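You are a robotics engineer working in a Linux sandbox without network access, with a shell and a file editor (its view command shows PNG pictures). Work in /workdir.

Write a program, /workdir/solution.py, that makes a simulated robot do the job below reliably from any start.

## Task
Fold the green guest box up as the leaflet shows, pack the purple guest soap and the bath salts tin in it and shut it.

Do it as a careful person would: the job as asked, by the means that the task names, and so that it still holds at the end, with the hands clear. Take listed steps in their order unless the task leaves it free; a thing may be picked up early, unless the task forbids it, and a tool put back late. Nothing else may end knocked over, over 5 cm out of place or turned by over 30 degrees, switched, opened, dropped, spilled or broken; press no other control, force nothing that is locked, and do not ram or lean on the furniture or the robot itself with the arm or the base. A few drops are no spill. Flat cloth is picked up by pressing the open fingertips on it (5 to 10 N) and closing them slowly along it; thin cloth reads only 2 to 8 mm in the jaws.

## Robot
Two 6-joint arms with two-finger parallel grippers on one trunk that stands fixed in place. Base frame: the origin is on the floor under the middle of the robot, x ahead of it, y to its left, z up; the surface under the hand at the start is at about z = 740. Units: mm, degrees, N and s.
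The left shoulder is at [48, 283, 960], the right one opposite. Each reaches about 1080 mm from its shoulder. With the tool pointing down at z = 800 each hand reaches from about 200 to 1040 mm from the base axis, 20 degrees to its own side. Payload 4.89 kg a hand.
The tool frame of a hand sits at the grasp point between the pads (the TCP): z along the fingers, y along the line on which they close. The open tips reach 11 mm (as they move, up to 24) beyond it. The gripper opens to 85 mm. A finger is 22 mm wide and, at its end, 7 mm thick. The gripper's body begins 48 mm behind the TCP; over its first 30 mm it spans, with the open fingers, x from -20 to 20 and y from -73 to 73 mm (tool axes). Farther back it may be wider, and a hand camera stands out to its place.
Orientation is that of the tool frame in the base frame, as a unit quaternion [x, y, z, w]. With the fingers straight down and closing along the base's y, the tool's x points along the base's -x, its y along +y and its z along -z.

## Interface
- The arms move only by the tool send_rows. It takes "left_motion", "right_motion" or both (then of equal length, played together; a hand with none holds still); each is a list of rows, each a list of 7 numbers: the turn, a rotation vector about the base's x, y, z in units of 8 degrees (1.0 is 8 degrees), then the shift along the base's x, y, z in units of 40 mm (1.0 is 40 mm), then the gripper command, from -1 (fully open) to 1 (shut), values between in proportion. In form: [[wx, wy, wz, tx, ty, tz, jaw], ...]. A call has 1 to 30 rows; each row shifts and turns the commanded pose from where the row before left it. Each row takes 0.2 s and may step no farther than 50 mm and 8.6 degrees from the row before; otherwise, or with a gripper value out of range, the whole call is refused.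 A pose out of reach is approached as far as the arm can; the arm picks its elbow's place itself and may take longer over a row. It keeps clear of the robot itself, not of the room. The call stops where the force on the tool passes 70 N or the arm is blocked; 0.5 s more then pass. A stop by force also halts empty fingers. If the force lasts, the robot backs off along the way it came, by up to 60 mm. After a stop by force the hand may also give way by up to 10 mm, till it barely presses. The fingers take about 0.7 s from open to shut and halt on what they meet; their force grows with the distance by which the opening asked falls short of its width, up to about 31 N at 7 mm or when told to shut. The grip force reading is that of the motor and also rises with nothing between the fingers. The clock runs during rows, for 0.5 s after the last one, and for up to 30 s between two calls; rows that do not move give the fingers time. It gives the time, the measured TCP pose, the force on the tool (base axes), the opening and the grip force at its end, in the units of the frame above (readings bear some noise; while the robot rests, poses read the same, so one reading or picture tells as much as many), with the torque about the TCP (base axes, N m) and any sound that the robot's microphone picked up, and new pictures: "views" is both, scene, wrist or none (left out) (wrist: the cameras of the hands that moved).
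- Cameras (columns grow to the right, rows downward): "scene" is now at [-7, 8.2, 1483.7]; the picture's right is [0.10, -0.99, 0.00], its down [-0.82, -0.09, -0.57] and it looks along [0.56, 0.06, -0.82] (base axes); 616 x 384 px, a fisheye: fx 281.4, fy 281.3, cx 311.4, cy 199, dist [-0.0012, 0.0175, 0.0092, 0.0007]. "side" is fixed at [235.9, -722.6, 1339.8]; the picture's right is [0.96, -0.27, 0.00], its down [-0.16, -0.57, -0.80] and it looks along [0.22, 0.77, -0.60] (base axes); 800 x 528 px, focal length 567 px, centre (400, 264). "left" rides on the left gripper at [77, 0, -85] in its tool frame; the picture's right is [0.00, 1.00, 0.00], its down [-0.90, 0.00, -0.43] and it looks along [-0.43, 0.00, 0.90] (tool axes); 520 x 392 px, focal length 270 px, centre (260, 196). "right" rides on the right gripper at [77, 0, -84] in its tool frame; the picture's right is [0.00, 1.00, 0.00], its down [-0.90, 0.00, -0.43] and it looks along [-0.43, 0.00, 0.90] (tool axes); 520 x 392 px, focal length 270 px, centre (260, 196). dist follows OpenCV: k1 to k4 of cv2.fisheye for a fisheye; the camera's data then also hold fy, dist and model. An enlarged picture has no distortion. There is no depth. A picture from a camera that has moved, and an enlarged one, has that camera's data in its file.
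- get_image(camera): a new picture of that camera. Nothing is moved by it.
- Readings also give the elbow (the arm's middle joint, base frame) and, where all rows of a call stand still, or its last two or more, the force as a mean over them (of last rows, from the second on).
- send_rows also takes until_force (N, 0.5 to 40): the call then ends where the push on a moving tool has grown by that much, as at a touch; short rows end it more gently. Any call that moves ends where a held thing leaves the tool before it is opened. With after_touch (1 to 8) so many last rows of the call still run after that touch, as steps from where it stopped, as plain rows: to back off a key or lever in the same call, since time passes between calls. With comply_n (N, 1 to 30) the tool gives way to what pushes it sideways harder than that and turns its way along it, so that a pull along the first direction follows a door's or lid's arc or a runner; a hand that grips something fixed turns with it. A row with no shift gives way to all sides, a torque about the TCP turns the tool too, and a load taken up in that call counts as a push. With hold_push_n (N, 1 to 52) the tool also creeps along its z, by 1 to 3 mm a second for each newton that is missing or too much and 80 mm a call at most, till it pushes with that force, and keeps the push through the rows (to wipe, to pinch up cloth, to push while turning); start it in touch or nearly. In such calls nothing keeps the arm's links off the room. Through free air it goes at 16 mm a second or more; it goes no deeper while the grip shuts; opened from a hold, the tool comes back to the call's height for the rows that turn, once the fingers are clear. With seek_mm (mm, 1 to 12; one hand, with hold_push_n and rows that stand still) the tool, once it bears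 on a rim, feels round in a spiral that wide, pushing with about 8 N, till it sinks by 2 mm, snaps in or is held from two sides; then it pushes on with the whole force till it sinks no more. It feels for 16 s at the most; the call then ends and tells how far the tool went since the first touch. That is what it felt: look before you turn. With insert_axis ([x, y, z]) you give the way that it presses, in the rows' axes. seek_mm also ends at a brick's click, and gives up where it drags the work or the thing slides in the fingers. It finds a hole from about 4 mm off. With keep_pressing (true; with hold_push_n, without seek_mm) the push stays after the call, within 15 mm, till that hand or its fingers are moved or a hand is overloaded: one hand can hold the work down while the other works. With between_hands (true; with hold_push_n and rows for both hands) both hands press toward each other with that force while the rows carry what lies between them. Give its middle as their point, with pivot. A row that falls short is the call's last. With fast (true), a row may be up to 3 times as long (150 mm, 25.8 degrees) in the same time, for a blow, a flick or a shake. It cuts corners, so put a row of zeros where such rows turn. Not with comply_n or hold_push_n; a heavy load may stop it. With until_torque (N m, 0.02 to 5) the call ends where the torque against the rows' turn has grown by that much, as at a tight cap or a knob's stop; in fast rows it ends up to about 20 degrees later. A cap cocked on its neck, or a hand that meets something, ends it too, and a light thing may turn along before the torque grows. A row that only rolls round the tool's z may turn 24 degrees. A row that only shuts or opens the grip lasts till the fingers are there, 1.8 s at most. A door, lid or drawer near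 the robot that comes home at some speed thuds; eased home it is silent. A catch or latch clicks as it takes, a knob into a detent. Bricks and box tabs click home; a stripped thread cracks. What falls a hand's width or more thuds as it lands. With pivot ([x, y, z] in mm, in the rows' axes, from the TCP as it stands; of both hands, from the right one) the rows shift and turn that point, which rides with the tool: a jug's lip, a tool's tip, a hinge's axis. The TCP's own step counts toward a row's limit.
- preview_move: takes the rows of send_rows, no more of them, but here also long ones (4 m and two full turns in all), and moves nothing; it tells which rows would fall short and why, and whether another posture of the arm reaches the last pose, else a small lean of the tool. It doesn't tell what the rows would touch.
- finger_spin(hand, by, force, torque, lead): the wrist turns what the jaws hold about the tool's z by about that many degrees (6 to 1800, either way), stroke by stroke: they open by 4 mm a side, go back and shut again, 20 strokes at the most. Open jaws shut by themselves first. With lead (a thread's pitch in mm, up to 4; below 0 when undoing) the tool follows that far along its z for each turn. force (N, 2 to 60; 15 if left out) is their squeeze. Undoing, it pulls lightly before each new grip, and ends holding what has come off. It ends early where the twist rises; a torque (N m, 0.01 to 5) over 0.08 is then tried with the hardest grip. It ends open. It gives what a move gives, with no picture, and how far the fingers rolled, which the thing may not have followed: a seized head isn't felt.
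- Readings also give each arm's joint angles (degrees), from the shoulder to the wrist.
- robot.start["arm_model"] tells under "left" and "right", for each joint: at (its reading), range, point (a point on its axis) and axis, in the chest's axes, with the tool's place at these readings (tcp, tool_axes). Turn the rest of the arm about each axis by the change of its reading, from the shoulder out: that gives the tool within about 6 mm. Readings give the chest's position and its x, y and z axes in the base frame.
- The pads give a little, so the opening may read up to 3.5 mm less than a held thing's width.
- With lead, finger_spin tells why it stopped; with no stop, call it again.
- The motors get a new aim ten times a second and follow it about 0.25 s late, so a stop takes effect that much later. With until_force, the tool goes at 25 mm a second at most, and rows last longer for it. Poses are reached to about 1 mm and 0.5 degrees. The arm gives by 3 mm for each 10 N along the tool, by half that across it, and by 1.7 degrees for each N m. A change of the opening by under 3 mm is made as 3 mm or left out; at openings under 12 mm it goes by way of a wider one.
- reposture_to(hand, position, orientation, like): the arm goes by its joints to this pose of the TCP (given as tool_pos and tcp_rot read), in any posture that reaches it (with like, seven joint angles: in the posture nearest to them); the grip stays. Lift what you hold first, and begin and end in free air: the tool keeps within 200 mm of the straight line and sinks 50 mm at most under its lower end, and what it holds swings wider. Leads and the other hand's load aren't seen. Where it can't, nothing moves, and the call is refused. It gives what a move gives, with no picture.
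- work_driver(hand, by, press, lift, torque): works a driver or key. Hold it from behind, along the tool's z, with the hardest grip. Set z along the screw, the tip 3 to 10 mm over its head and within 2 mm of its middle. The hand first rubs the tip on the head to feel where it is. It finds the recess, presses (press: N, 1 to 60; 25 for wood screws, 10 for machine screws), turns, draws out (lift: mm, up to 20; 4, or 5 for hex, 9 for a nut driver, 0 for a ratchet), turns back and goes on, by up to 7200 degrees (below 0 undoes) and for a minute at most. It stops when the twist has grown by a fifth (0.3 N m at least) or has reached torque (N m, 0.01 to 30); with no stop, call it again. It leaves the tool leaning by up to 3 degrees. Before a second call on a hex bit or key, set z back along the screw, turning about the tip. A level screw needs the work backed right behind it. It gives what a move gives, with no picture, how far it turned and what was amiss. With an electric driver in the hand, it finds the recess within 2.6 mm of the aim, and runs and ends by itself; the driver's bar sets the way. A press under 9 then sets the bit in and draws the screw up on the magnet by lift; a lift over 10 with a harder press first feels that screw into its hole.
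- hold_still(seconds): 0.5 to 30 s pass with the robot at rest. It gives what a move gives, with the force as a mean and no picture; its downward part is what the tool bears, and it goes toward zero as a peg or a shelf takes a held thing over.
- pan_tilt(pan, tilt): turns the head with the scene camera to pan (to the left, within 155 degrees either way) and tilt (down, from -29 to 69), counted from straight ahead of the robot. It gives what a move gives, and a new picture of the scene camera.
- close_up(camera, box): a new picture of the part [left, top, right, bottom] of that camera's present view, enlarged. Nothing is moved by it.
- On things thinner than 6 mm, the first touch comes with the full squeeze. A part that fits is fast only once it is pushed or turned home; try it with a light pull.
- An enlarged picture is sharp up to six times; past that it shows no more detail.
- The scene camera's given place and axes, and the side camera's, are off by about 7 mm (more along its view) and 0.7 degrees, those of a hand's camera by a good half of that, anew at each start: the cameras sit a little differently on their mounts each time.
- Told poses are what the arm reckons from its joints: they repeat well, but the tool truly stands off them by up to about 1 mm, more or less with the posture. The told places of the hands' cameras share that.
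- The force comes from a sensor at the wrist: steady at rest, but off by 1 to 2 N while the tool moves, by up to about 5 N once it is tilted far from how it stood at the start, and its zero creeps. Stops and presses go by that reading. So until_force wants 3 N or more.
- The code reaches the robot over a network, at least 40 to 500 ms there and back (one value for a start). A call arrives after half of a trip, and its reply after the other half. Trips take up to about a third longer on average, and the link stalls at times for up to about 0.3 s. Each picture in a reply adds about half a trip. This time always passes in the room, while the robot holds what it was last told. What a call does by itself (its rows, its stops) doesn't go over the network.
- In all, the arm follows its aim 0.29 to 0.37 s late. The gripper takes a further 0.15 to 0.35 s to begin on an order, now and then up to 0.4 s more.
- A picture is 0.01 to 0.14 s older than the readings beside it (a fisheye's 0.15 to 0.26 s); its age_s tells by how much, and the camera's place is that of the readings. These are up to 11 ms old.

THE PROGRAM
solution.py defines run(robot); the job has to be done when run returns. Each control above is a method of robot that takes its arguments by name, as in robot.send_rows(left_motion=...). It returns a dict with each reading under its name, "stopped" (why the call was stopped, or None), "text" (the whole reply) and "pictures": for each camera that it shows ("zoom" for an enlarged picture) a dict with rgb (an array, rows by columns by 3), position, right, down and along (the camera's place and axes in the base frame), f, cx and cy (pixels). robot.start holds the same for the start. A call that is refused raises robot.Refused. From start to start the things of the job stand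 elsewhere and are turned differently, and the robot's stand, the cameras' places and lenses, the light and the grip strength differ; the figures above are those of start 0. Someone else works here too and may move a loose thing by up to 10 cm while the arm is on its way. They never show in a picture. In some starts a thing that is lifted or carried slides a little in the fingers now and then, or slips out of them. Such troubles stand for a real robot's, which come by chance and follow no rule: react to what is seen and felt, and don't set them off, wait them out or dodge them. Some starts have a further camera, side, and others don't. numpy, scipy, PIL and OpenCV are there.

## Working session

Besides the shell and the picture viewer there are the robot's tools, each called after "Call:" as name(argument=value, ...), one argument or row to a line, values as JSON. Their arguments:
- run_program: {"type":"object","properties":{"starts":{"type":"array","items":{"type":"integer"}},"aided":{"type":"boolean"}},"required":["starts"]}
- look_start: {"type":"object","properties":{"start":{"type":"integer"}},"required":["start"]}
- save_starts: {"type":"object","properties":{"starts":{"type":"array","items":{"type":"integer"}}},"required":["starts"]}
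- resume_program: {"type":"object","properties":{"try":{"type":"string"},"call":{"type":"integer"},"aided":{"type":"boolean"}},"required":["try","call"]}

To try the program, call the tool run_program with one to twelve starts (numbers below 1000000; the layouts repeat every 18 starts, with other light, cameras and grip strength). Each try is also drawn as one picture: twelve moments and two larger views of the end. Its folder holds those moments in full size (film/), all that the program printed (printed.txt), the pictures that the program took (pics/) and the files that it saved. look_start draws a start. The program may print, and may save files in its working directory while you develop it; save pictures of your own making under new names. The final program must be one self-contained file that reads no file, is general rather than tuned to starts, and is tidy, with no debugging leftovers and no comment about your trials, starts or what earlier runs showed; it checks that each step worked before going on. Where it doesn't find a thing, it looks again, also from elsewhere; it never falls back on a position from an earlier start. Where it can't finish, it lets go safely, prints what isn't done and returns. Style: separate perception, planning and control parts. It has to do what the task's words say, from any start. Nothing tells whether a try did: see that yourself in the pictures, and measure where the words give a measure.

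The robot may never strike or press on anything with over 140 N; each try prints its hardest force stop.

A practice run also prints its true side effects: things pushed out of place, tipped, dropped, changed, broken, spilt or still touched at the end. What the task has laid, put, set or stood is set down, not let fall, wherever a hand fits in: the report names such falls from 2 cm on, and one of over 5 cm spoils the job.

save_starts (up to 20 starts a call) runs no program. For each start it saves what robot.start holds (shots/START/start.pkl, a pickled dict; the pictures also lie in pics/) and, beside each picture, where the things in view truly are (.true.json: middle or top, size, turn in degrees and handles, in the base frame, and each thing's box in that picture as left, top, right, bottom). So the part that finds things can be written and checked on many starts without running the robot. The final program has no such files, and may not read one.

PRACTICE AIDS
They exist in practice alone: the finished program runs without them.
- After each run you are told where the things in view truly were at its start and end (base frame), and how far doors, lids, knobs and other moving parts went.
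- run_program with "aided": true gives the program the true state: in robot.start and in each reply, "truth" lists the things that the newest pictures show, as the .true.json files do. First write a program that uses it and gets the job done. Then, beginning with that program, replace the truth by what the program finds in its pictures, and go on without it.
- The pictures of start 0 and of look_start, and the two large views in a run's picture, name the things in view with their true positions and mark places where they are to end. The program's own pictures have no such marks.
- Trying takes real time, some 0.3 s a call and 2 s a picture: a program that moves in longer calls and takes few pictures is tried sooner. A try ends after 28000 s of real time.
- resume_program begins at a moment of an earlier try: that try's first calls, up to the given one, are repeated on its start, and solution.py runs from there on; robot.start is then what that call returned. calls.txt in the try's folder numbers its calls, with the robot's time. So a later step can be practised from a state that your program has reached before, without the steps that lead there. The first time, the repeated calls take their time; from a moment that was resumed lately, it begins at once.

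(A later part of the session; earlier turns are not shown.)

```bash
cd /workdir; cat src/4_planning.py
```

```text
# ======================================================================================
# Planning: paths in the box's frame, and where on the table the box has to lie for them
# ======================================================================================

OWN_SIDE = {'left': V, 'right': -V}
SHOULDER = {'left': vec(60, 420, 960), 'right': vec(60, -420, 960)}
CLEAR = 100


def other(hand):
    return HANDS[1 - HANDS.index(hand)]


def pointing(camera, lean=0, toward=V):
    """Fingers down, the hand's camera on the side camera, the hand leaning toward a side."""
    upright = Rotation.from_matrix(np.column_stack([camera, np.cross(-Z, camera), -Z]))
    return turn(np.cross(Z, toward), lean) * upright


def tips_at(point, R, opening=0):
    return Pose(np.asarray(point, float) - R.apply(Z) * finger_reach(opening), R, opening)


def parked(hand):
    """A pose of the base frame, out of the other hand's way and of the head camera's view."""
    return tips_at((430, 340 if hand == 'left' else -540, TABLE + 250), pointing(-U))


def overviews(hand):
    """Poses from which a hand's camera sees the whole box, from two sides."""
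    side = OWN_SIDE[hand]
    return [tips_at(vec(10, -45, 200) - 50 * side, pointing(-U)),
            tips_at(vec(10, -45, 170) + 90 * side, pointing(-U)),
            tips_at(vec(0, -40, 190) + 20 * side, pointing(side))]


def dragging(hand):
    """The wide open fingers set upright on the middle of the base."""
    return tips_at((0, 0, CARD), pointing(OWN_SIDE[hand]), 76)


def pressing(hand, u, v, lean=30, opening=32):
    """The slightly open fingers set on flat card by their lower edges."""
    R = pointing(OWN_SIDE[hand], lean, OWN_SIDE[hand])
    return tips_at(vec(u, v, CARD) - 11 * R.apply(U), R, opening)


class EdgeFold:
    """Folds a flat panel by its free edge, with the narrow faces of two slightly open fingers.

    One finger lifts the edge by friction as the hand rolls; the other, still at the table, then
    gets under it. The crease springs back by about half, so the panel is folded on to `over`.
    """
    OPENING = 24
    CORNERS = vec(*[(x, y, 0) for x in (-11, 11) for y in (-17.2, 17.2)])

    def __init__(self, hand, hinge, out, length, camera, side, over, rest, least, dwell=1):
        self.hand, self.hinge, self.out, self.length = hand, vec(*hinge, 0), out, length
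        self.camera, self.side = camera, side
        self.over, self.rest, self.least, self.dwell = over, rest, least, dwell

    def pose(self, x, z, roll=12, yaw=-5):
        """The fingers' nearest corner x from the crease, their lowest z over the table."""
        R = (turn(np.cross(self.side, self.out), yaw) * turn(np.cross(self.out, Z), 1)
             * pointing(self.camera, roll, self.side))
        corners = R.apply(self.CORNERS)
        point = self.hinge + (x - (corners @ self.out).min()) * self.out + (z - corners[:, 2].min()) * Z
        return tips_at(point, R, self.OPENING)

    def beside(self, gap, z):
        return self.pose(self.length + gap, z, -1, 4)

    def lowest(self, pose):
        return (pose.tips + pose.R.apply(self.CORNERS))[:, 2].min()

    def arc(self, angle, squeeze=0, overlap=12):
        along, normal = vec(cosd(angle), sind(angle)), vec(sind(angle), -cosd(angle))
        if angle < 90:
            return self.pose(self.length * along[0] + .75 * normal[0] - squeeze,
                             max(1, self.length * along[1] + .75 - overlap))
        return self.pose(*(vec(0, .75) + (self.length - overlap) * along + .75 * normal))

    def handover(self, skim):
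        steps = [(1.8, skim, 1, 4), (1.9, .6, 4, 4), (2, .8, 8, 4), (2.2, 1, 12, 4), (2.6, 1, 12, 0), (3.2, 1, 12, -5)]
        return [self.pose(self.length - x, *rest) for x, *rest in steps] + self.sweep(0, 35)

    def behind(self, angle):
        return self.arc(min(angle, 80) - 8).moved(8 * self.out)

    def sweep(self, start, end=180):
        """The part of the fold between two angles."""
        steps = [(angle, 3, 6.5) for angle in (11, 16, 21, 27, 33)] + [(42, 2.5, 7), (52, 1.5, 9), (62, .5, 11)]
        steps += [(angle,) for angle in np.linspace(72, self.over, int(np.ceil((self.over - 72) / 15)) + 1)]
        return [self.arc(*step) for step in steps + [(self.over,)] * self.dwell if start < step[0] <= end]

    def retreat(self):
        back = self.rest - 8
        path = [self.arc(angle) for angle in np.arange(self.over - 20, back, -20)] + [self.arc(back)]
        away = path[-1].moved(8 * self.out)
        return path + [away, away.moved(20 * Z), self.beside(6, CLEAR)]

    def key_poses(self):
        return [self.beside(6, 0), self.pose(self.length, 1), self.arc(33), self.arc(64)]


FOLDS = {
    'near side': EdgeFold('right', (-81, 26), -U, 54.4, -U, V, over=146, rest=74, least=62, dwell=5),
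    'far side': EdgeFold('right', (81, -30), U, 54.4, -U, -V, over=146, rest=74, least=62, dwell=5),
    'inner wall': EdgeFold('left', (0, 120.7), V, 52.1, V, -U, over=72, rest=27, least=18),
    # The wings have to rest past upright, or they land on the sides' top edges.
    'near wing': EdgeFold('right', (-77.4, -190), -U, 47.3, -U, V, over=180, rest=96, least=89, dwell=12),
    'far wing': EdgeFold('right', (77.4, -190), U, 47.3, -U, -V, over=180, rest=96, least=89, dwell=12),
    # The flap is left springy: it presses on the front wall, and that keeps the lid shut.
    'flap': EdgeFold('right', (0, -233), -V, 47, -V, U, over=100, rest=51, least=40, dwell=5),
}
EARS = {'near back ear': (-1, -1), 'far back ear': (1, -1), 'near front ear': (-1, 1), 'far front ear': (1, 1)}


def ear_path(name):
    """One finger backs the side from within while the other sweeps the ear round and closes on it."""
    su, sv = EARS[name]
    inward, ahead, hinge = -su * U, sv * V, vec(81 * su, 59.6 * sv, 23)

    def at(angle):
        along = inward * sind(angle) + ahead * cosd(angle)
        normal = ahead * sind(angle) - inward * cosd(angle)
        contact = 40 * along + .75 * normal + 11 * ahead - 12 * inward * np.clip((105 - angle) / 30, 0, 1)
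        opening = contact @ inward + np.interp(angle, [105, 135], [30, .75])
        opening = max(16, opening) if angle < 150 else opening
        return tips_at(hinge + contact - inward * opening / 2, pointing(ahead), opening)

    sweep = [at(angle) for angle in (*range(0, 136, 15), 148, *[158] * 7, 135, 105, 105)]
    return [sweep[0].moved(-20 * inward)] + sweep + [sweep[-1].moved(20 * Z), sweep[-1].at_height(CLEAR)]


def front_axes(angle):
    """Along a panel of the front that stands at angle, and off its outer face."""
    return cosd(angle) * V + sind(angle) * Z, sind(angle) * V - cosd(angle) * Z


def on_inner_wall(wall, inner, depth):
    """The point of the inner wall at depth from its crease; inner counts from the front wall."""
    top = wall + np.interp(inner, [25, 50, 140, 180], [0, 12, 14, 45])
    return (vec(0, 62, CARD / 2) + 54 * front_axes(wall)[0] + 4.7 * front_axes(top)[0]
            + depth * front_axes(wall + inner)[0])


def forking(wall, inner, overlap, opening, gap=CARD / 2):
    """The inner wall's edge overlap deep between the fingers, the outer one gap from it."""
    angle = max(wall + inner, 55)
    along, normal = front_axes(angle)
    tips = on_inner_wall(wall, inner, 52) - overlap * along + (gap - opening / 2) * normal
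    return tips_at(tips, pointing(-U, 90 - angle), opening)


def front_raise(wall, inner):
    """Takes the inner wall loosely between the fingers and raises the front wall by it, to break its crease."""
    steep = max(inner, 55 - wall)
    path = [forking(wall, inner, -12, 36, 12), forking(wall, inner, 12, 36, 10)]
    path += [forking(wall, angle, 19, 36) for angle in np.linspace(inner, steep, 4)]
    path += [forking(wall, steep, 27, opening) for opening in (24, 12, 6, 6)]
    path += [forking(angle, np.interp(angle, [wall, 82], [steep, 22]), 28, 6)
             for angle in (*np.arange(wall + 8, 80, 8), 82, 82, 82, 70, 58, 46)]
    return path + [forking(36, 28, overlap, 36, 12) for overlap in (26, 26, 26, -10)]


def rolling(wall, inner, depth, lean=0, opening=0, slack=0):
    """One finger on the inner wall's outer face, depth from its crease; opening None backs the wall."""
    normal, backing = front_axes(wall + inner)[1], front_axes(wall)[1]
    up, across = front_axes(90 - lean)
    if wall + inner < 90:
        tip = on_inner_wall(wall, inner, 52) + .75 * normal + 12 * across - (52 - depth) * up
    else:
        bulges = [-y * across + s * up for y, s in ((0, 0), (5.2, 0), (12, 6))]
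        tip = on_inner_wall(wall, inner, depth) + .75 * normal - min(bulges, key=lambda q: q @ normal)
    if opening is None:
        opening = max(0, (.75 + slack - (tip - 62 * V - CARD / 2 * Z) @ backing) / (across @ backing))
    return tips_at(tip + across * opening / 2, pointing(-U, lean), opening)


def front_roll():
    """From beside the sprung-back wall: raises it against the ears and rolls the inner wall over them."""
    return [rolling(*step) for step in (
        (15, 25, 32), (25, 32, 32), (35, 38, 31), (44, 44, 30), (53, 51, 30, 0, 12), (61, 57, 30, 2, 22),
        (69, 62, 31, 6, 32), (77, 67, 33, 10, 40), (84, 72, 35, 16, None, 10), (87, 82, 36, 21, None, 4),
        (89, 94, 36, 24, None, 2), (89, 106, 36, 24, None, 1), (90, 118, 36, 21, None), (90, 132, 36, 16, None),
        (90, 146, 36, 11, None), (90, 158, 36, 6, None), (90, 168, 36, 2, None))]


def front_seat(tilt, palm, opening):
    """The rolled wall between the fingers, the hand tilted along it, the palm's edge at height palm."""
    point = (-36 * sind(tilt), 63.2 - np.clip(opening, 6, 8.8) / 2, palm - 72 * cosd(tilt) + 20 * sind(tilt))
    return tips_at(point, pointing(-U, tilt, U), opening)


def drawing(sides, above):
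    """Two fingers on the back ears' top edges; closing them draws the sides upright."""
    u = 81 + 46.3 * cosd(sides) - 51.5 * sind(sides)
    z = .75 + 46.3 * sind(sides) + 51.5 * cosd(sides)
    return tips_at((0, -62, z + above), pointing(-V, 8, -V), min(85, 2 * (u - 3.5)))


class LidPath:
    """Paths of the right hand that shut the lid. Angles: back wall, lid on it, flap on the lid."""
    TRACK = -50

    @staticmethod
    def along(angle):
        return vec(0, -cosd(angle), sind(angle))

    @staticmethod
    def face(angle):
        return vec(0, -sind(angle), -cosd(angle))

    def ridge(self, wall, lid):
        """The flap's crease."""
        return vec(self.TRACK, -62, .75) + WALL * self.along(wall) + LID * self.along(wall + lid)

    def rear_tip_at(self, point, lean, opening):
        return tips_at(point + opening / 2 * vec(0, cosd(lean), sind(lean)), pointing(-U, lean, -V), opening)

    def pinching(self, wall, flap, opening):
        return tips_at(self.ridge(wall, 0) + 22 * self.along(wall + flap),
                       pointing(-U, 90 - wall - flap, -V), opening)

    def pushing(self, wall, lid, behind, lean, opening=85):
        """The rear finger on the lid, behind the ridge; the flap stays between the fingers."""
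        angle = wall + lid
        return self.rear_tip_at(self.ridge(wall, lid) - behind * self.along(angle) + .75 * self.face(angle),
                                lean, opening)

    def tucking(self, wall, slope, flap, below=29, opening=57):
        """The rear finger on the lid, the front one on the flap, below the ridge."""
        angle = 180 - slope
        ridge = self.ridge(wall, angle - wall)
        front = ridge + below * self.along(angle + flap) + .75 * self.face(angle + flap)
        lean = slope - np.degrees(np.arcsin(((ridge - front) @ self.face(angle) + .75) / opening))
        return self.rear_tip_at(front - opening * vec(0, cosd(lean), sind(lean)), lean, opening)

    def swing(self, flap):
        """Holding the flap: up, to break the back wall's crease, and back to where it will rest."""
        return [self.pinching(wall, flap - wall / 4, 0) for wall in (*range(5, 90, 6), *range(82, 27, -6))]

    def straddle(self, flap):
        return ([self.pinching(28, flap - 7, opening) for opening in (40, 85, 85, 85)]
                + [self.pushing(wall, 0, behind, lean)
                   for wall, behind, lean in ((19, -30, 32), (17, -12, 42), (17, 4, 50), (18, 14, 54))])

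    def upright(self):
        return [self.pushing(*step) for step in (
            (26, 0, 14, 54), (34, 0, 15, 54), (42, 0, 17, 52), (52, 0, 20, 49), (62, 0, 23, 46),
            (72, 0, 26, 44), (82, 0, 29, 42), (88, 5, 32, 42), (91, 12, 33, 42), (91, 20, 34, 42))]

    def wings_in(self):
        return [self.pushing(91, lid, 34, lean) for lid, lean in ((28, 40), (36, 37), (43, 33))]

    def flap_in(self):
        """Pushing the flap tips the back wall a little, until the wings catch on the ears."""
        return [self.pushing(91, 43, 34, 32, opening) for opening in (74, 64)] + [self.tucking(*step) for step in (
            (90, 45, 46), (89, 44, 60), (87, 42, 74), (86, 40, 85), (85.5, 37, 95), (85.5, 33, 102),
            (85.5, 29, 105), (85.5, 25, 105, 28), (85.5, 21, 105, 26), (85.5, 17, 102, 22))]

    def down(self):
        return ([self.pushing(86, 78, 52, -2, 68), self.pushing(86, 79, 52, 0, 78)]
                + [self.pushing(wall, lid, 51, 0) for wall, lid in ((86, 80), (86, 80), (88, 82), (89, 86), (90, 89), (90, 91.5))])

    def key_poses(self):
        return [self.pinching(0, 50, 36), self.pinching(40, 40, 0), self.straddle(50)[-1], self.upright()[4]]


LID_PATH = LidPath()


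class Hold(NamedTuple):
    """Which hand keeps the box in place during a step, where, and how deep it is sent into the card."""
    hand: str
    pose: Pose
    depth: float = 10


LEFT_ON_BASE = Hold('left', pressing('left', -15, 39))
RIGHT_ON_BASE = Hold('right', pressing('right', 0, -12, opening=24))
LEFT_ON_LID = Hold('left', pressing('left', 0, -133, lean=25))
HOLDS = {
    'near side': Hold('left', pressing('left', 52, 39)), 'far side': LEFT_ON_BASE,
    'near back ear': LEFT_ON_BASE, 'far back ear': LEFT_ON_BASE,
    'near front ear': RIGHT_ON_BASE, 'far front ear': RIGHT_ON_BASE, 'inner wall': RIGHT_ON_BASE,
    'near wing': Hold('left', pressing('left', 52, -136, lean=30)), 'far wing': LEFT_ON_LID, 'flap': LEFT_ON_LID,
    'lid': Hold('left', tips_at((48, 65, 53.7), pointing(V, 30, V), 32), 8),
}
BERTHS = {SOAP: vec(-28.5, -6, CARD), TIN: vec(38, -6, CARD)}


def gripping(item, foot, yaw, spread):
    """The fingers on either side of an item that stands at foot, its length turned by yaw from u."""
    R = turn(Z, (yaw + 90) % 180 - 90) * pointing(-U)
    return tips_at(foot + (item.height - 11) * Z, R, item.width).opened(item.width + spread)


def key_poses(step):
    """The outermost poses of the hand that works in a step."""
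    if step in EARS:
        return ear_path(step)[:10:3]
    if step == 'lid':
        return LID_PATH.key_poses()
    return FOLDS[step].key_poses() + (front_raise(0, 27)[:2] if step == 'inner wall' else [])


def hand_corners(pose):
    tips = [(x, y * (pose.w / 2 + 12), finger_reach(pose.w)) for x in (-11, 11) for y in (-1, 1)]
    body = [(x, y, -48) for x in (-20, 20) for y in (-66, 66)]
    return pose.p + pose.R.apply(tips + body + [(95, 0, -75)])


def elbow_room(hand, wrists, fingers):
    """How far the wrist could go in or out before the elbow is folded shut or stretched."""
    sign = 1 if hand == 'right' else -1
    arm = wrists - SHOULDER[hand]
    reach = np.maximum(np.hypot(arm[..., 0], arm[..., 1]), 135)
    heading = np.arctan2(arm[..., 1], arm[..., 0]) - sign * np.arcsin(134 / reach)
    outward = fingers[..., 0] * np.cos(heading) + fingers[..., 1] * np.sin(heading)
    link = 100 * unit(np.stack([-fingers[..., 2], outward], -1))
    span = np.hypot(np.maximum(np.sqrt(reach ** 2 - 134 ** 2) - link[..., 0], 0), arm[..., 2] - link[..., 1])
    return np.minimum(span - 153, 800 - span)


class Placer:
    """Finds places for the box where the hands reach and nothing else on the table is touched."""

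    def __init__(self, obstacles, blank):
        self.obstacles = obstacles
        self.home = blank.place
        self.near_limit = blank.to_base(np.vstack(list(box_shape({}).values())))[:, 0].min() - 4

    def rooms(self, places, angles, steps):
        """Room to spare at each place (x, y, turn): for the box alone, then up to each of the steps."""
        rotations = Rotation.from_rotvec(np.radians(places[:, 2:]) * Z).as_matrix()
        origins = np.column_stack([places[:, :2], np.full(len(places), TABLE)])[:, None]

        def turned(points):
            return np.einsum('nij,mj->nmi', rotations, np.asarray(points))

        def gaps(points):
            return [obstacle.gap(origins + turned(np.vstack(points))) for obstacle in self.obstacles]

        def from_edge(points):
            return (origins + turned(points))[..., 0] - self.near_limit

        shape = box_shape(angles)
        rooms = [[from_edge(shape['base'])] + gaps([*shape.values(), *(rim_points(o, 45)[0] for o in shape.values())])]
        for step in steps:
            hold, poses = HOLDS[step], key_poses(step)
            rooms.append(gaps([hand_corners(pose) for pose in poses]))
            for hand, its in ((hold.hand, [hold.pose]), (other(hold.hand), poses)):
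                rooms[-1].append(elbow_room(hand, origins + turned([pose.backed(242).p for pose in its]),
                                            turned([pose.R.apply(Z) for pose in its])))
            if step in FOLDS:
                rooms[-1].append(from_edge([poses[0].tips]) + 20)
        return np.minimum.accumulate([np.hstack(room).min(1) for room in rooms])

    def better_place(self, box, steps):
        """A place nearby with room for the first step and as many more as may be; None if the box may stay."""
        here = box.frame.place
        now = self.rooms(here[None], box.angles, steps[:1])[1, 0] if -18 < here[2] < 32 else -100
        if now > 9:
            return None
        grid = np.meshgrid(self.home[0] + np.arange(-60, 101, 6), self.home[1] + np.arange(-120, 161, 20),
                           np.arange(-12, 28, 3))
        places = np.stack(grid, -1).reshape(-1, 3)
        rooms = np.minimum(self.rooms(places, box.angles, steps)[1:],
                           self.rooms((places + here) / 2, box.angles, []) + 15)
        way = np.linalg.norm((places - here) * (1, 1, 2), axis=1)
        best = np.argmax(2 * np.minimum(rooms[0], 20) + np.clip(rooms, 0, 20).sum(0) / 4 - .08 * way)
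        return Frame(*places[best]) if rooms[0, best] > now + 4 else None
```

```bash
cd /workdir; cat src/5_control.py
```

```text
# ======================================================================================
# Control
# ======================================================================================

CAREFUL, BRISK, SLOW = (30, 7), (45, 8.5), (10, 2.5)


class Arms:
    """Plays paths of poses as rows, and keeps track of where each hand was last sent."""

    def __init__(self, robot):
        self.robot = robot
        self.reading = robot.start
        self.offset = {hand: np.zeros(3) for hand in HANDS}
        self.aim = {hand: self.measured(hand) for hand in HANDS}
        self.clicks = 0

    def measured(self, hand):
        reading = self.reading
        return Pose(reading[hand + '_tool_pos'] + self.offset[hand], Rotation.from_quat(reading[hand + '_tcp_rot']),
                    float(np.clip(reading[hand + '_gripper_width'], 0, 85)))

    def force(self, hand):
        return vec(*self.reading[hand + '_contact_force'])

    def torque(self, hand):
        return vec(*self.reading[hand + '_torque'])

    def sync(self, hand):
        """Counts further rows from where the hand stands, which takes out its lasting error."""
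        self.aim[hand] = self.measured(hand).opened(self.aim[hand].w)

    def picture(self, hand):
        self.reading = self.robot.get_image(camera=hand)
        self.sync(hand)
        picture = self.reading['pictures'][hand]
        return {**picture, 'position': picture['position'] + self.offset[hand]}

    def fell_short(self, hand):
        return np.linalg.norm(self.measured(hand).p - self.aim[hand].p) > 5 + .6 * np.linalg.norm(self.force(hand))

    def rows(self, paths, pace):
        """Yields, row by row, each hand's row and the pose that it leads to."""
        last = dict(self.aim)
        for poses in zip(*paths.values()):
            legs = {hand: (pose.p - last[hand].p, (pose.R * last[hand].R.inv()).as_rotvec(degrees=True))
                    for hand, pose in zip(paths, poses)}
            count = int(np.ceil(max(max(np.linalg.norm(shift) / pace[0], np.linalg.norm(spin) / pace[1], .5)
                                    for shift, spin in legs.values()) - 1e-6))
            for _ in range(count):
                row = {}
                for (hand, (shift, spin)), pose in zip(legs.items(), poses):
                    R = Rotation.from_rotvec(spin / count, degrees=True) * last[hand].R
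                    last[hand] = Pose(last[hand].p + shift / count, R, pose.w)
                    jaw = float(np.clip(1 - pose.w / 42.5, -1, 1))
                    row[hand] = ((spin / count / 8).tolist() + (shift / count / 40).tolist() + [jaw], last[hand])
                yield row

    def play(self, paths, pace=CAREFUL, carrying=False, **options):
        """Runs paths of the base frame; returns why they were stopped, or None.

        Card that springs off the fingers stops a call as a lost load does; unless the hand is
        carrying something, the path then goes on.
        """
        rows = list(self.rows(paths, pace))
        while rows:
            batch = rows[:30]
            self.reading = self.robot.send_rows(
                **{hand + '_motion': [row[hand][0] for row in batch] for hand in paths}, **options)
            self.clicks += self.reading['text'].partition('heard:')[2].count('click')
            stopped = self.reading['stopped']
            if not stopped:
                self.aim.update({hand: batch[-1][hand][1] for hand in paths})
                for hand in filter(self.fell_short, paths):
                    self.sync(hand)
                    return f'the {hand} arm does not reach'
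                rows = rows[30:]
                continue
            aims = dict(self.aim)
            for hand in HANDS:
                self.sync(hand)
            number = re.search(r'row (\d+)', stopped)
            done = min(int(number.group(1)), len(batch)) if number else len(batch)
            self.aim.update({hand: self.aim[hand].opened(batch[done - 1][hand][1].w) for hand in paths})
            if carrying or 'held thing left' not in stopped:
                return stopped
            rest = rows[max(min(done, len(rows) - 1), 0):]
            paths = {hand: [row[hand][1] if hand in row else aims[hand] for row in rest] for hand in HANDS}
            rows = list(self.rows(paths, pace))
        return None


class Bench:
    """Both hands and their cameras at work on the box. Poses and forces are in the box's frame."""
    GAP = 6

    def __init__(self, robot):
        self.arms = Arms(robot)
        self.box = BoxState(Frame(420, -80, 0))
        self.mounts = {}
        self.held = None

    def aim(self, hand):
        return self.box.frame.pose_from_base(self.arms.aim[hand])

    def measured(self, hand):
        return self.box.frame.pose_from_base(self.arms.measured(hand))

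    def force(self, hand):
        return self.box.frame.rot.inv().apply(self.arms.force(hand))

    def view(self, hand):
        return View(self.arms.picture(hand), self.mounts.get(hand))

    def play(self, hand, path, pace=CAREFUL, **options):
        return self.arms.play({hand: [self.box.frame.pose_to_base(pose) for pose in path]}, pace, **options)

    def move(self, hand, path, pace=CAREFUL, **options):
        stopped = self.play(hand, path, pace, **options)
        if stopped:
            raise Trouble(stopped)

    def way(self, hand, goal, height=CLEAR):
        """Up, across and down to the goal."""
        here = self.aim(hand)
        ends = [pose.at_height(height) for pose in (here, goal) if pose.tips[2] < height - 1]
        return ends + [goal]

    def travel(self, hand, goal, **options):
        self.move(hand, self.way(hand, goal), BRISK, **options)

    def park(self, *hands):
        for hand in hands:
            goal = self.box.frame.pose_from_base(parked(hand))
            if np.linalg.norm(goal.p - self.aim(hand).p) > 5:
                self.travel(hand, goal)

    def press(self, hand, pose, depth, height=CLEAR):
        """Sets the fingers on the card and leans on it; the arm's give sets the force."""
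        self.move(hand, self.way(hand, pose.moved(12 * Z), height), BRISK)
        free = self.force(hand)
        self.move(hand, [pose.moved(z * Z) for z in (3, -1, -depth / 2, -depth)])
        if not .8 * depth < (self.force(hand) - free)[2] < 4.5 * depth:
            raise Trouble('the hand did not come to rest on the box')

    def lift_off(self, hand, height=CLEAR):
        pose = self.aim(hand)
        pose = pose.opened(min(85, pose.w + 4))
        self.move(hand, [pose.moved(6 * Z), pose.moved(14 * Z), pose.at_height(max(height, pose.tips[2] + 28))], BRISK)

    def hold(self, hold, height=CLEAR):
        self.press(*hold, height)
        self.held = hold

    def release(self, height=CLEAR):
        if self.held:
            hand, self.held = self.held.hand, None
            self.lift_off(hand, height)

    def drag(self, hand, goal):
        """Slides the box to the frame goal under two fingertips; it turns along only if both bear on it."""
        free = self.arms.torque(hand)
        self.press(hand, dragging(hand), 8)
        for _ in range(3):
            pose = self.aim(hand)
            uneven = (self.arms.torque(hand) - free) @ self.arms.aim[hand].R.apply(U)
            if abs(uneven) < .1:
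                break
            self.move(hand, [tips_at(pose.tips, pose.R * turn(U, 1.7 * uneven), pose.w)])
        pose = goal.pose_to_base(self.aim(hand))
        stopped = self.arms.play({hand: [pose]}, SLOW)
        if stopped:
            raise Trouble(stopped)
        self.box.frame = goal
        self.lift_off(hand)

    def feel_table(self, fold):
        """Touches the table beside the edge. Returns the shift that makes heights true there,
        the height that the fingers read at the table, and the force that they read off it."""
        hand = fold.hand
        self.move(hand, [fold.beside(self.GAP, 12), fold.beside(self.GAP, 5)], BRISK)
        error, free = fold.lowest(self.measured(hand)) - 5, self.force(hand)
        self.move(hand, [fold.beside(self.GAP, z - error) for z in (2, 0, -1.5, -2.5)])
        table = fold.lowest(self.measured(hand))
        return (table - error) * Z, table, free

    def lift_edge(self, fold, skim):
        """Leans on a flat panel's edge and gets a finger under it.

        Returns the shift from the planned path to the edge as it was felt, or None if it got away.
        """
        hand, gap = fold.hand, -2
        level, table, free = self.feel_table(fold)
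        path = [fold.beside(self.GAP, skim + .6)] + [fold.beside(x, skim) for x in (self.GAP, self.GAP / 2, 0, gap)]
        for _ in range(5):
            self.move(hand, [pose.moved(level) for pose in path])
            force = self.force(hand) - free
            push = force @ fold.out
            if push > max(6, 4.5 + .6 * force[2]):
                shift = level + (gap + 1.8) * fold.out
                self.move(hand, [pose.moved(shift) for pose in fold.handover(skim)])
                if (self.force(hand) - free) @ fold.out > 2:
                    return shift
                break
            if fold.lowest(self.measured(hand)) > table + 1.4:
                break
            gap -= np.clip((8 - push) / 2.5, .6, 2)
            path = [fold.beside(gap, skim)]
        self.move(hand, [self.aim(hand).moved(5 * Z), fold.beside(self.GAP, 20), fold.beside(self.GAP, CLEAR)])
        return None

    def draw_sides(self):
        """Draws the sides upright by the back ears, and keeps the box held down by them."""
        for _ in range(3):
            self.move('right', self.way('right', drawing(72, 35)) + [drawing(72, 8)], BRISK)
            free = self.force('right')
            self.move('right', [drawing(72, 2)] + [drawing(sides, -1.5) for sides in (*range(72, 91, 3), 92)]
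                      + [drawing(92, -3), drawing(92, -6), drawing(92, -6)])
            self.held = Hold('right', drawing(92, 0), 6)
            if (self.force('right') - free)[2] > 7:
                return
            self.release()
        raise Trouble('the fingers missed the back ears')

    def seat_tabs(self):
        """Pinches the rolled wall, then presses its top down with the palm; True if both tabs clicked."""
        before = self.arms.clicks
        self.move('left', [front_seat(*step, 8.8) for step in ((14, 84), (28, 74), (40, 64), (48, 58), (48, 53))])
        self.move('left', [front_seat(48, 53, 4)] * 4)
        for palm in range(48, 28, -4):
            if self.arms.clicks >= before + 2 or self.force('left')[2] > 50:
                break
            self.move('left', [front_seat(48, palm, 4)] * 2)
        centred = front_seat(48, 52, 4).moved(-1.5 * V)
        self.move('left', [front_seat(48, 52, 4)] + [centred.opened(22)] * 3
                  + [centred.moved(12 * Z).opened(22), centred.at_height(CLEAR).opened(30)])
        return self.arms.clicks >= before + 2

    def pick(self, item, foot, yaw):
        """Grips an item with the left hand; False if the fingers met something else or nothing."""
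        pose = gripping(item, foot, yaw, 16)
        self.move('left', [pose.moved(20 * Z)], BRISK)
        if not self.play('left', [pose], until_force=8):
            self.move('left', [pose.opened(item.width - 4)] * 4)
            if abs(self.measured('left').w - item.width + .5) < 2.5:
                return True
        self.move('left', [self.aim('left').opened(pose.w)] * 3 + [pose.at_height(CLEAR)])
        return False

    def put(self, item):
        """Carries the gripped item over the walls and sets it down; False if it was lost on the way."""
        goal = gripping(item, BERTHS[item], 0, -4)
        lost = self.play('left', self.way('left', goal.at_height(78), 78) + [goal.moved(26 * Z)], carrying=True)
        if not lost:
            self.play('left', [goal.moved(-3 * Z)], carrying=True, until_force=5)
            lost = self.measured('left').w < item.width - 3
        pose = self.aim('left').opened(item.width + 6)
        self.move('left', [pose] * 3 + [pose.moved(20 * Z), pose.at_height(CLEAR)])
        return not lost
```

```bash
cd /workdir; cat src/6_job.py
```

```text
# ======================================================================================
# The job
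# ======================================================================================

ANY_ANGLE = range(0, 112, 3)


class Job:
    """The steps of the leaflet and the packing, each with its check."""

    def __init__(self, robot):
        self.robot = robot
        self.bench = Bench(robot)
        self.box = self.bench.box
        self.tray = self.placer = None

    def survey(self):
        """Finds the blank and what stands round it, and calibrates the hands' cameras on it."""
        bench, box = self.bench, self.box
        bench.park(*HANDS)
        for pan in (0, -20, 20):
            view = View(self.robot.pan_tilt(pan=pan, tilt=57)['pictures']['scene'])
            rough = rough_frame(view, box, 300, range(-180, 180, 4))
            if rough:
                break
        else:
            raise Trouble('the flat box was not found')
        seen = fit_box([view], rough, {})
        box.frame = rough = seen.frame if seen else rough
        found = [find_tray(view), find_leaflet(view, rough)]
        self.calibrate('right')
        error = box.frame.place - rough.place
        error = error * (1, 1, 0) * (np.linalg.norm(error[:2]) < 25)
        found = [each and each._replace(frame=Frame(*each.frame.place + error)) for each in found]
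        self.tray = found[0]
        self.placer = Placer([each for each in found if each], box.frame)
        bench.park('right')
        origin = box.frame.origin
        self.calibrate('left')
        if np.linalg.norm(origin - box.frame.origin) < 4:
            bench.arms.offset['left'] = origin - box.frame.origin

    def calibrate(self, hand):
        bench, box = self.bench, self.box
        views = []
        for pose in overviews(hand):
            bench.travel(hand, pose)
            views.append(bench.view(hand))
        start = rough_frame(views[0], box, 132, range(-32, 33, 4))
        seen = start and fit_box(views, start, {}, calibrate=True)
        if not seen:
            raise Trouble(f'the {hand} camera did not find the flat box')
        box.frame, bench.mounts[hand] = seen.frame, seen.mount

    def glance(self, hand):
        """Corrects the box's place from where the hand is; returns the view and whether it could."""
        view = self.bench.view(hand)
        seen = locate_box(view, self.box, bool(self.bench.held))
        if seen:
            self.box.frame = seen.frame
        return view, bool(seen)

    def find_box(self, hand):
        if self.glance(hand)[1]:
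            return
        self.bench.park(other(hand))
        for pose in overviews(hand):
            self.bench.travel(hand, pose)
            if self.glance(hand)[1]:
                return
        raise Trouble('the box was not found')

    def measure(self, hand, ranges, good=lambda angles: True):
        """Reads the angles of worked creases; looks again from elsewhere unless they are plain and good."""
        bench, box = self.bench, self.box
        here = bench.aim(hand)
        for shift in (0 * Z, 35 * Z + 50 * OWN_SIDE[hand], 20 * Z + 40 * here.R.apply(U)):
            if shift.any():
                bench.travel(hand, here.moved(shift))
            found = crease_angles(self.glance(hand)[0], box, ranges)
            if found:
                box.angles.update(found)
                box.unsure -= set(found)
                if good(box.angles):
                    return
        raise Trouble(f'the {" and the ".join(ranges)} did not stay as folded')

    def make_room(self, step):
        """Slides the box to where the hands can do the step, if they cannot where it lies."""
        bench, hand = self.bench, HOLDS[step].hand
        steps = list(HOLDS)[list(HOLDS).index(step):]
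        for _ in range(4):
            goal = self.placer.better_place(self.box, steps)
            if not goal:
                return
            bench.release()
            bench.park(other(hand))
            bench.travel(hand, dragging(hand).at_height(CLEAR))
            self.find_box(hand)
            bench.drag(hand, goal)
            self.find_box(hand)

    def hold_for(self, step):
        bench, hold = self.bench, HOLDS[step]
        if bench.held is hold:
            return
        if bench.held and bench.held.hand == hold.hand:
            bench.release(20)
            bench.hold(hold, 20)
            return
        bench.release()
        bench.park(other(hold.hand))
        bench.travel(hold.hand, hold.pose.at_height(max(CLEAR, hold.pose.tips[2] + 70)))
        self.find_box(hold.hand)
        bench.hold(hold)

    def lift_edge(self, name):
        """Gets the fingers behind a panel's edge; returns its angle then and the shift of the path."""
        bench, fold, angle = self.bench, FOLDS[name], self.box.angles.get(name, 0)
        self.box.unsure.add(name)
        if angle > 12:
            bench.travel(fold.hand, fold.behind(angle))
            return min(angle, 80) - 8, 0 * Z
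        for skim in (.3, 0, .5, -.3, .2, .6):
            self.glance(fold.hand)
            shift = bench.lift_edge(fold, skim)
            if shift is not None:
                return 35, shift
        raise Trouble(f'the edge of the {name} could not be lifted')

    def fold_edge(self, name):
        bench, box, fold = self.bench, self.box, FOLDS[name]
        self.make_room(name)
        self.hold_for(name)
        bench.travel(fold.hand, fold.beside(bench.GAP, CLEAR))
        if name in box.unsure:
            self.measure(fold.hand, {name: ANY_ANGLE})
        if box.angles.get(name, 0) < fold.least:
            angle, shift = self.lift_edge(name)
            bench.move(fold.hand, [pose.moved(shift) for pose in fold.sweep(angle) + fold.retreat()])
            box.angles[name] = fold.rest
            self.measure(fold.hand, {name: ANY_ANGLE}, lambda angles: angles[name] >= fold.least)

    def fold_ear(self, name):
        bench, hand = self.bench, other(HOLDS[name].hand)
        self.make_room(name)
        self.hold_for(name)
        path = ear_path(name)
        bench.travel(hand, path[0].at_height(CLEAR))
        self.glance(hand)
        self.box.unsure.add(name)
        bench.move(hand, path)
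        self.box.angles[name] = 84
        self.measure(hand, {name: ANY_ANGLE}, lambda angles: angles[name] > 74)

    def roll_front_wall(self):
        bench, box = self.bench, self.box
        front = {'front wall': range(0, 49, 4), 'inner wall': range(18, 91, 5)}
        if box.unsure or box.angles.get('front wall', 0) < 18:
            self.hold_for('inner wall')
            bench.travel('left', tips_at((0, 90, 140), pointing(V), 36))
            if box.unsure:
                self.measure('left', front)
            path = front_raise(box.angles.get('front wall', 0), box.angles['inner wall'])
            bench.travel('left', path[0].at_height(CLEAR))
            self.glance('left')
            box.unsure.update(front)
            bench.move('left', path + [front_roll()[0]])
            box.angles['front wall'] = 30
        bench.release()
        bench.travel('right', drawing(72, CLEAR - 50))
        self.measure('right', front, lambda angles: angles['front wall'] > 18)
        bench.draw_sides()
        box.unsure.update(front)
        bench.move('left', front_roll())
        if not bench.seat_tabs():
            raise Trouble('the tabs did not click into their slots')
        box.angles.update(LOCKED)
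        box.unsure.clear()
        bench.release()
        bench.park('right')
        bench.travel('left', dragging('left').at_height(CLEAR))
        self.find_box('left')

    def spot(self, item, centre, floors, radius):
        """The foot and the turn of an item near centre, as the left camera sees it from here."""
        view, frame = self.bench.view('left'), self.box.frame
        for floor in floors:
            found = find_item(view, item, frame.to_base(centre), floor, radius)
            if found:
                return frame.from_base(found.origin) + floor * Z, found.place[2] - frame.place[2]
        return None

    def search(self, item):
        """Looks for an item on the tray, then in the box and on the table round both."""
        frame = self.box.frame
        tray = frame.from_base(self.tray.frame.origin) if self.tray else vec(0, 300, 0)
        for centre in (tray, vec(0, 0, 0), tray / 2, tray + 100 * V, tray - 80 * U):
            self.bench.travel('left', tips_at(centre * (1, 1, 0) + (20, 0, 170), pointing(-U), 85))
            found = self.spot(item, centre, [5], 190)
            if found:
                return found
        raise Trouble(f'the {item.name} was not found')

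    def floor_at(self, point):
        if self.tray and self.tray.gap(self.box.frame.to_base(point * (1, 1, 0))) < -8:
            return 5
        return CARD if abs(point[0]) < 81 and abs(point[1]) < 62 else 0

    def pack(self, item):
        bench = self.bench
        bench.release()
        bench.park('right')
        foot, yaw = self.search(item)
        for _ in range(4):
            bench.travel('left', gripping(item, foot, yaw * (item is SOAP), 30).at_height(85))
            found = self.spot(item, foot, [self.floor_at(foot)], 120) or self.search(item)
            moved = np.linalg.norm((found[0] - foot)[:2])
            foot, yaw = found
            if moved < 8:
                break
        if not bench.pick(item, foot, yaw * (item is SOAP)):
            raise Trouble(f'the {item.name} was not gripped')
        if not bench.put(item):
            raise Trouble(f'the {item.name} slipped from the fingers')
        bench.travel('left', gripping(item, BERTHS[item], 0, 30).at_height(CLEAR))
        self.glance('left')
        found = self.spot(item, BERTHS[item], [CARD], 60)
        if not found or np.linalg.norm((found[0] - BERTHS[item]) * (1, .3, 0)) > 5:
            raise Trouble(f'the {item.name} does not lie in its place')

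    def shut_lid(self):
        bench, box, path = self.bench, self.box, LID_PATH
        self.hold_for('lid')
        flap = box.angles['flap']
        pinch = path.pinching(0, flap, 36)
        bench.travel('right', pinch.backed(90))
        self.glance('right')
        bench.move('right', [pinch.backed(35), pinch] + [pinch.opened(0)] * 5)
        bench.move('right', path.swing(flap), carrying=True)
        bench.move('right', path.straddle(flap))
        bench.move('right', path.upright() + path.wings_in())
        free = bench.force('right')
        tuck = path.flap_in()
        for part in (tuck[:-3], tuck[-3:]):
            bench.move('right', part)
            if np.linalg.norm(bench.force('right') - free) > 12:
                raise Trouble('the flap did not go in')
        bench.move('right', path.down())
        bench.move('right', [bench.aim('right').moved(z * Z) for z in (3, 10, 30, 80)])
        box.angles.update(SHUT)
        bench.release()
        bench.park('left')
        bench.travel('right', tips_at((-110, 0, 90), pointing(-U), 85))
        self.measure('right', {'lid': range(20, 97, 2)}, lambda angles: angles['lid'] > 86)

    def steps(self):
        return ([('finding the flat box', self.survey)]
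                + [(f'folding the {name} up', partial(self.fold_edge, name)) for name in ('near side', 'far side')]
                + [(f'folding the {name} in', partial(self.fold_ear, name)) for name in EARS]
                + [('lifting the inner wall', partial(self.fold_edge, 'inner wall')),
                   ('locking the front wall', self.roll_front_wall)]
                + [(f'folding the {name} up', partial(self.fold_edge, name))
                   for name in ('near wing', 'far wing', 'flap')]
                + [('making room for the lid', partial(self.make_room, 'lid'))]
                + [(f'packing the {item.name}', partial(self.pack, item)) for item in BERTHS]
                + [('shutting the lid', self.shut_lid)])

    def let_go(self):
        """The working hand first, so that the box is held until nothing pushes it."""
        bench = self.bench
        holder = bench.held.hand if bench.held else 'left'
        bench.held = None
        for hand in (other(holder), holder):
            pose = bench.aim(hand)
            if pose.tips[2] < 200:
                pose = pose.opened(min(85, pose.w + 14))
                bench.play(hand, [pose.moved(3 * Z)] * 3 + [pose.moved(15 * Z), pose.at_height(200)])
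            bench.play(hand, [self.box.frame.pose_from_base(parked(hand))], BRISK)

    def attempt(self, action, tries=3):
        """Runs a step, again from free hands if need be; returns its last trouble, or None."""
        for _ in range(tries):
            try:
                action()
                return None
            except (Trouble, self.robot.Refused) as trouble:
                last = trouble
                self.let_go()
        return last


def run(robot):
    job = Job(robot)
    steps = job.steps()
    for index, (name, action) in enumerate(steps):
        trouble = job.attempt(action)
        if trouble:
            print(f'Gave up {name}: {trouble}. Not done: ' + ', '.join(name for name, _ in steps[index:]) + '.')
            return
    job.bench.park(*HANDS)
    print('The box is folded, packed and shut.')
```

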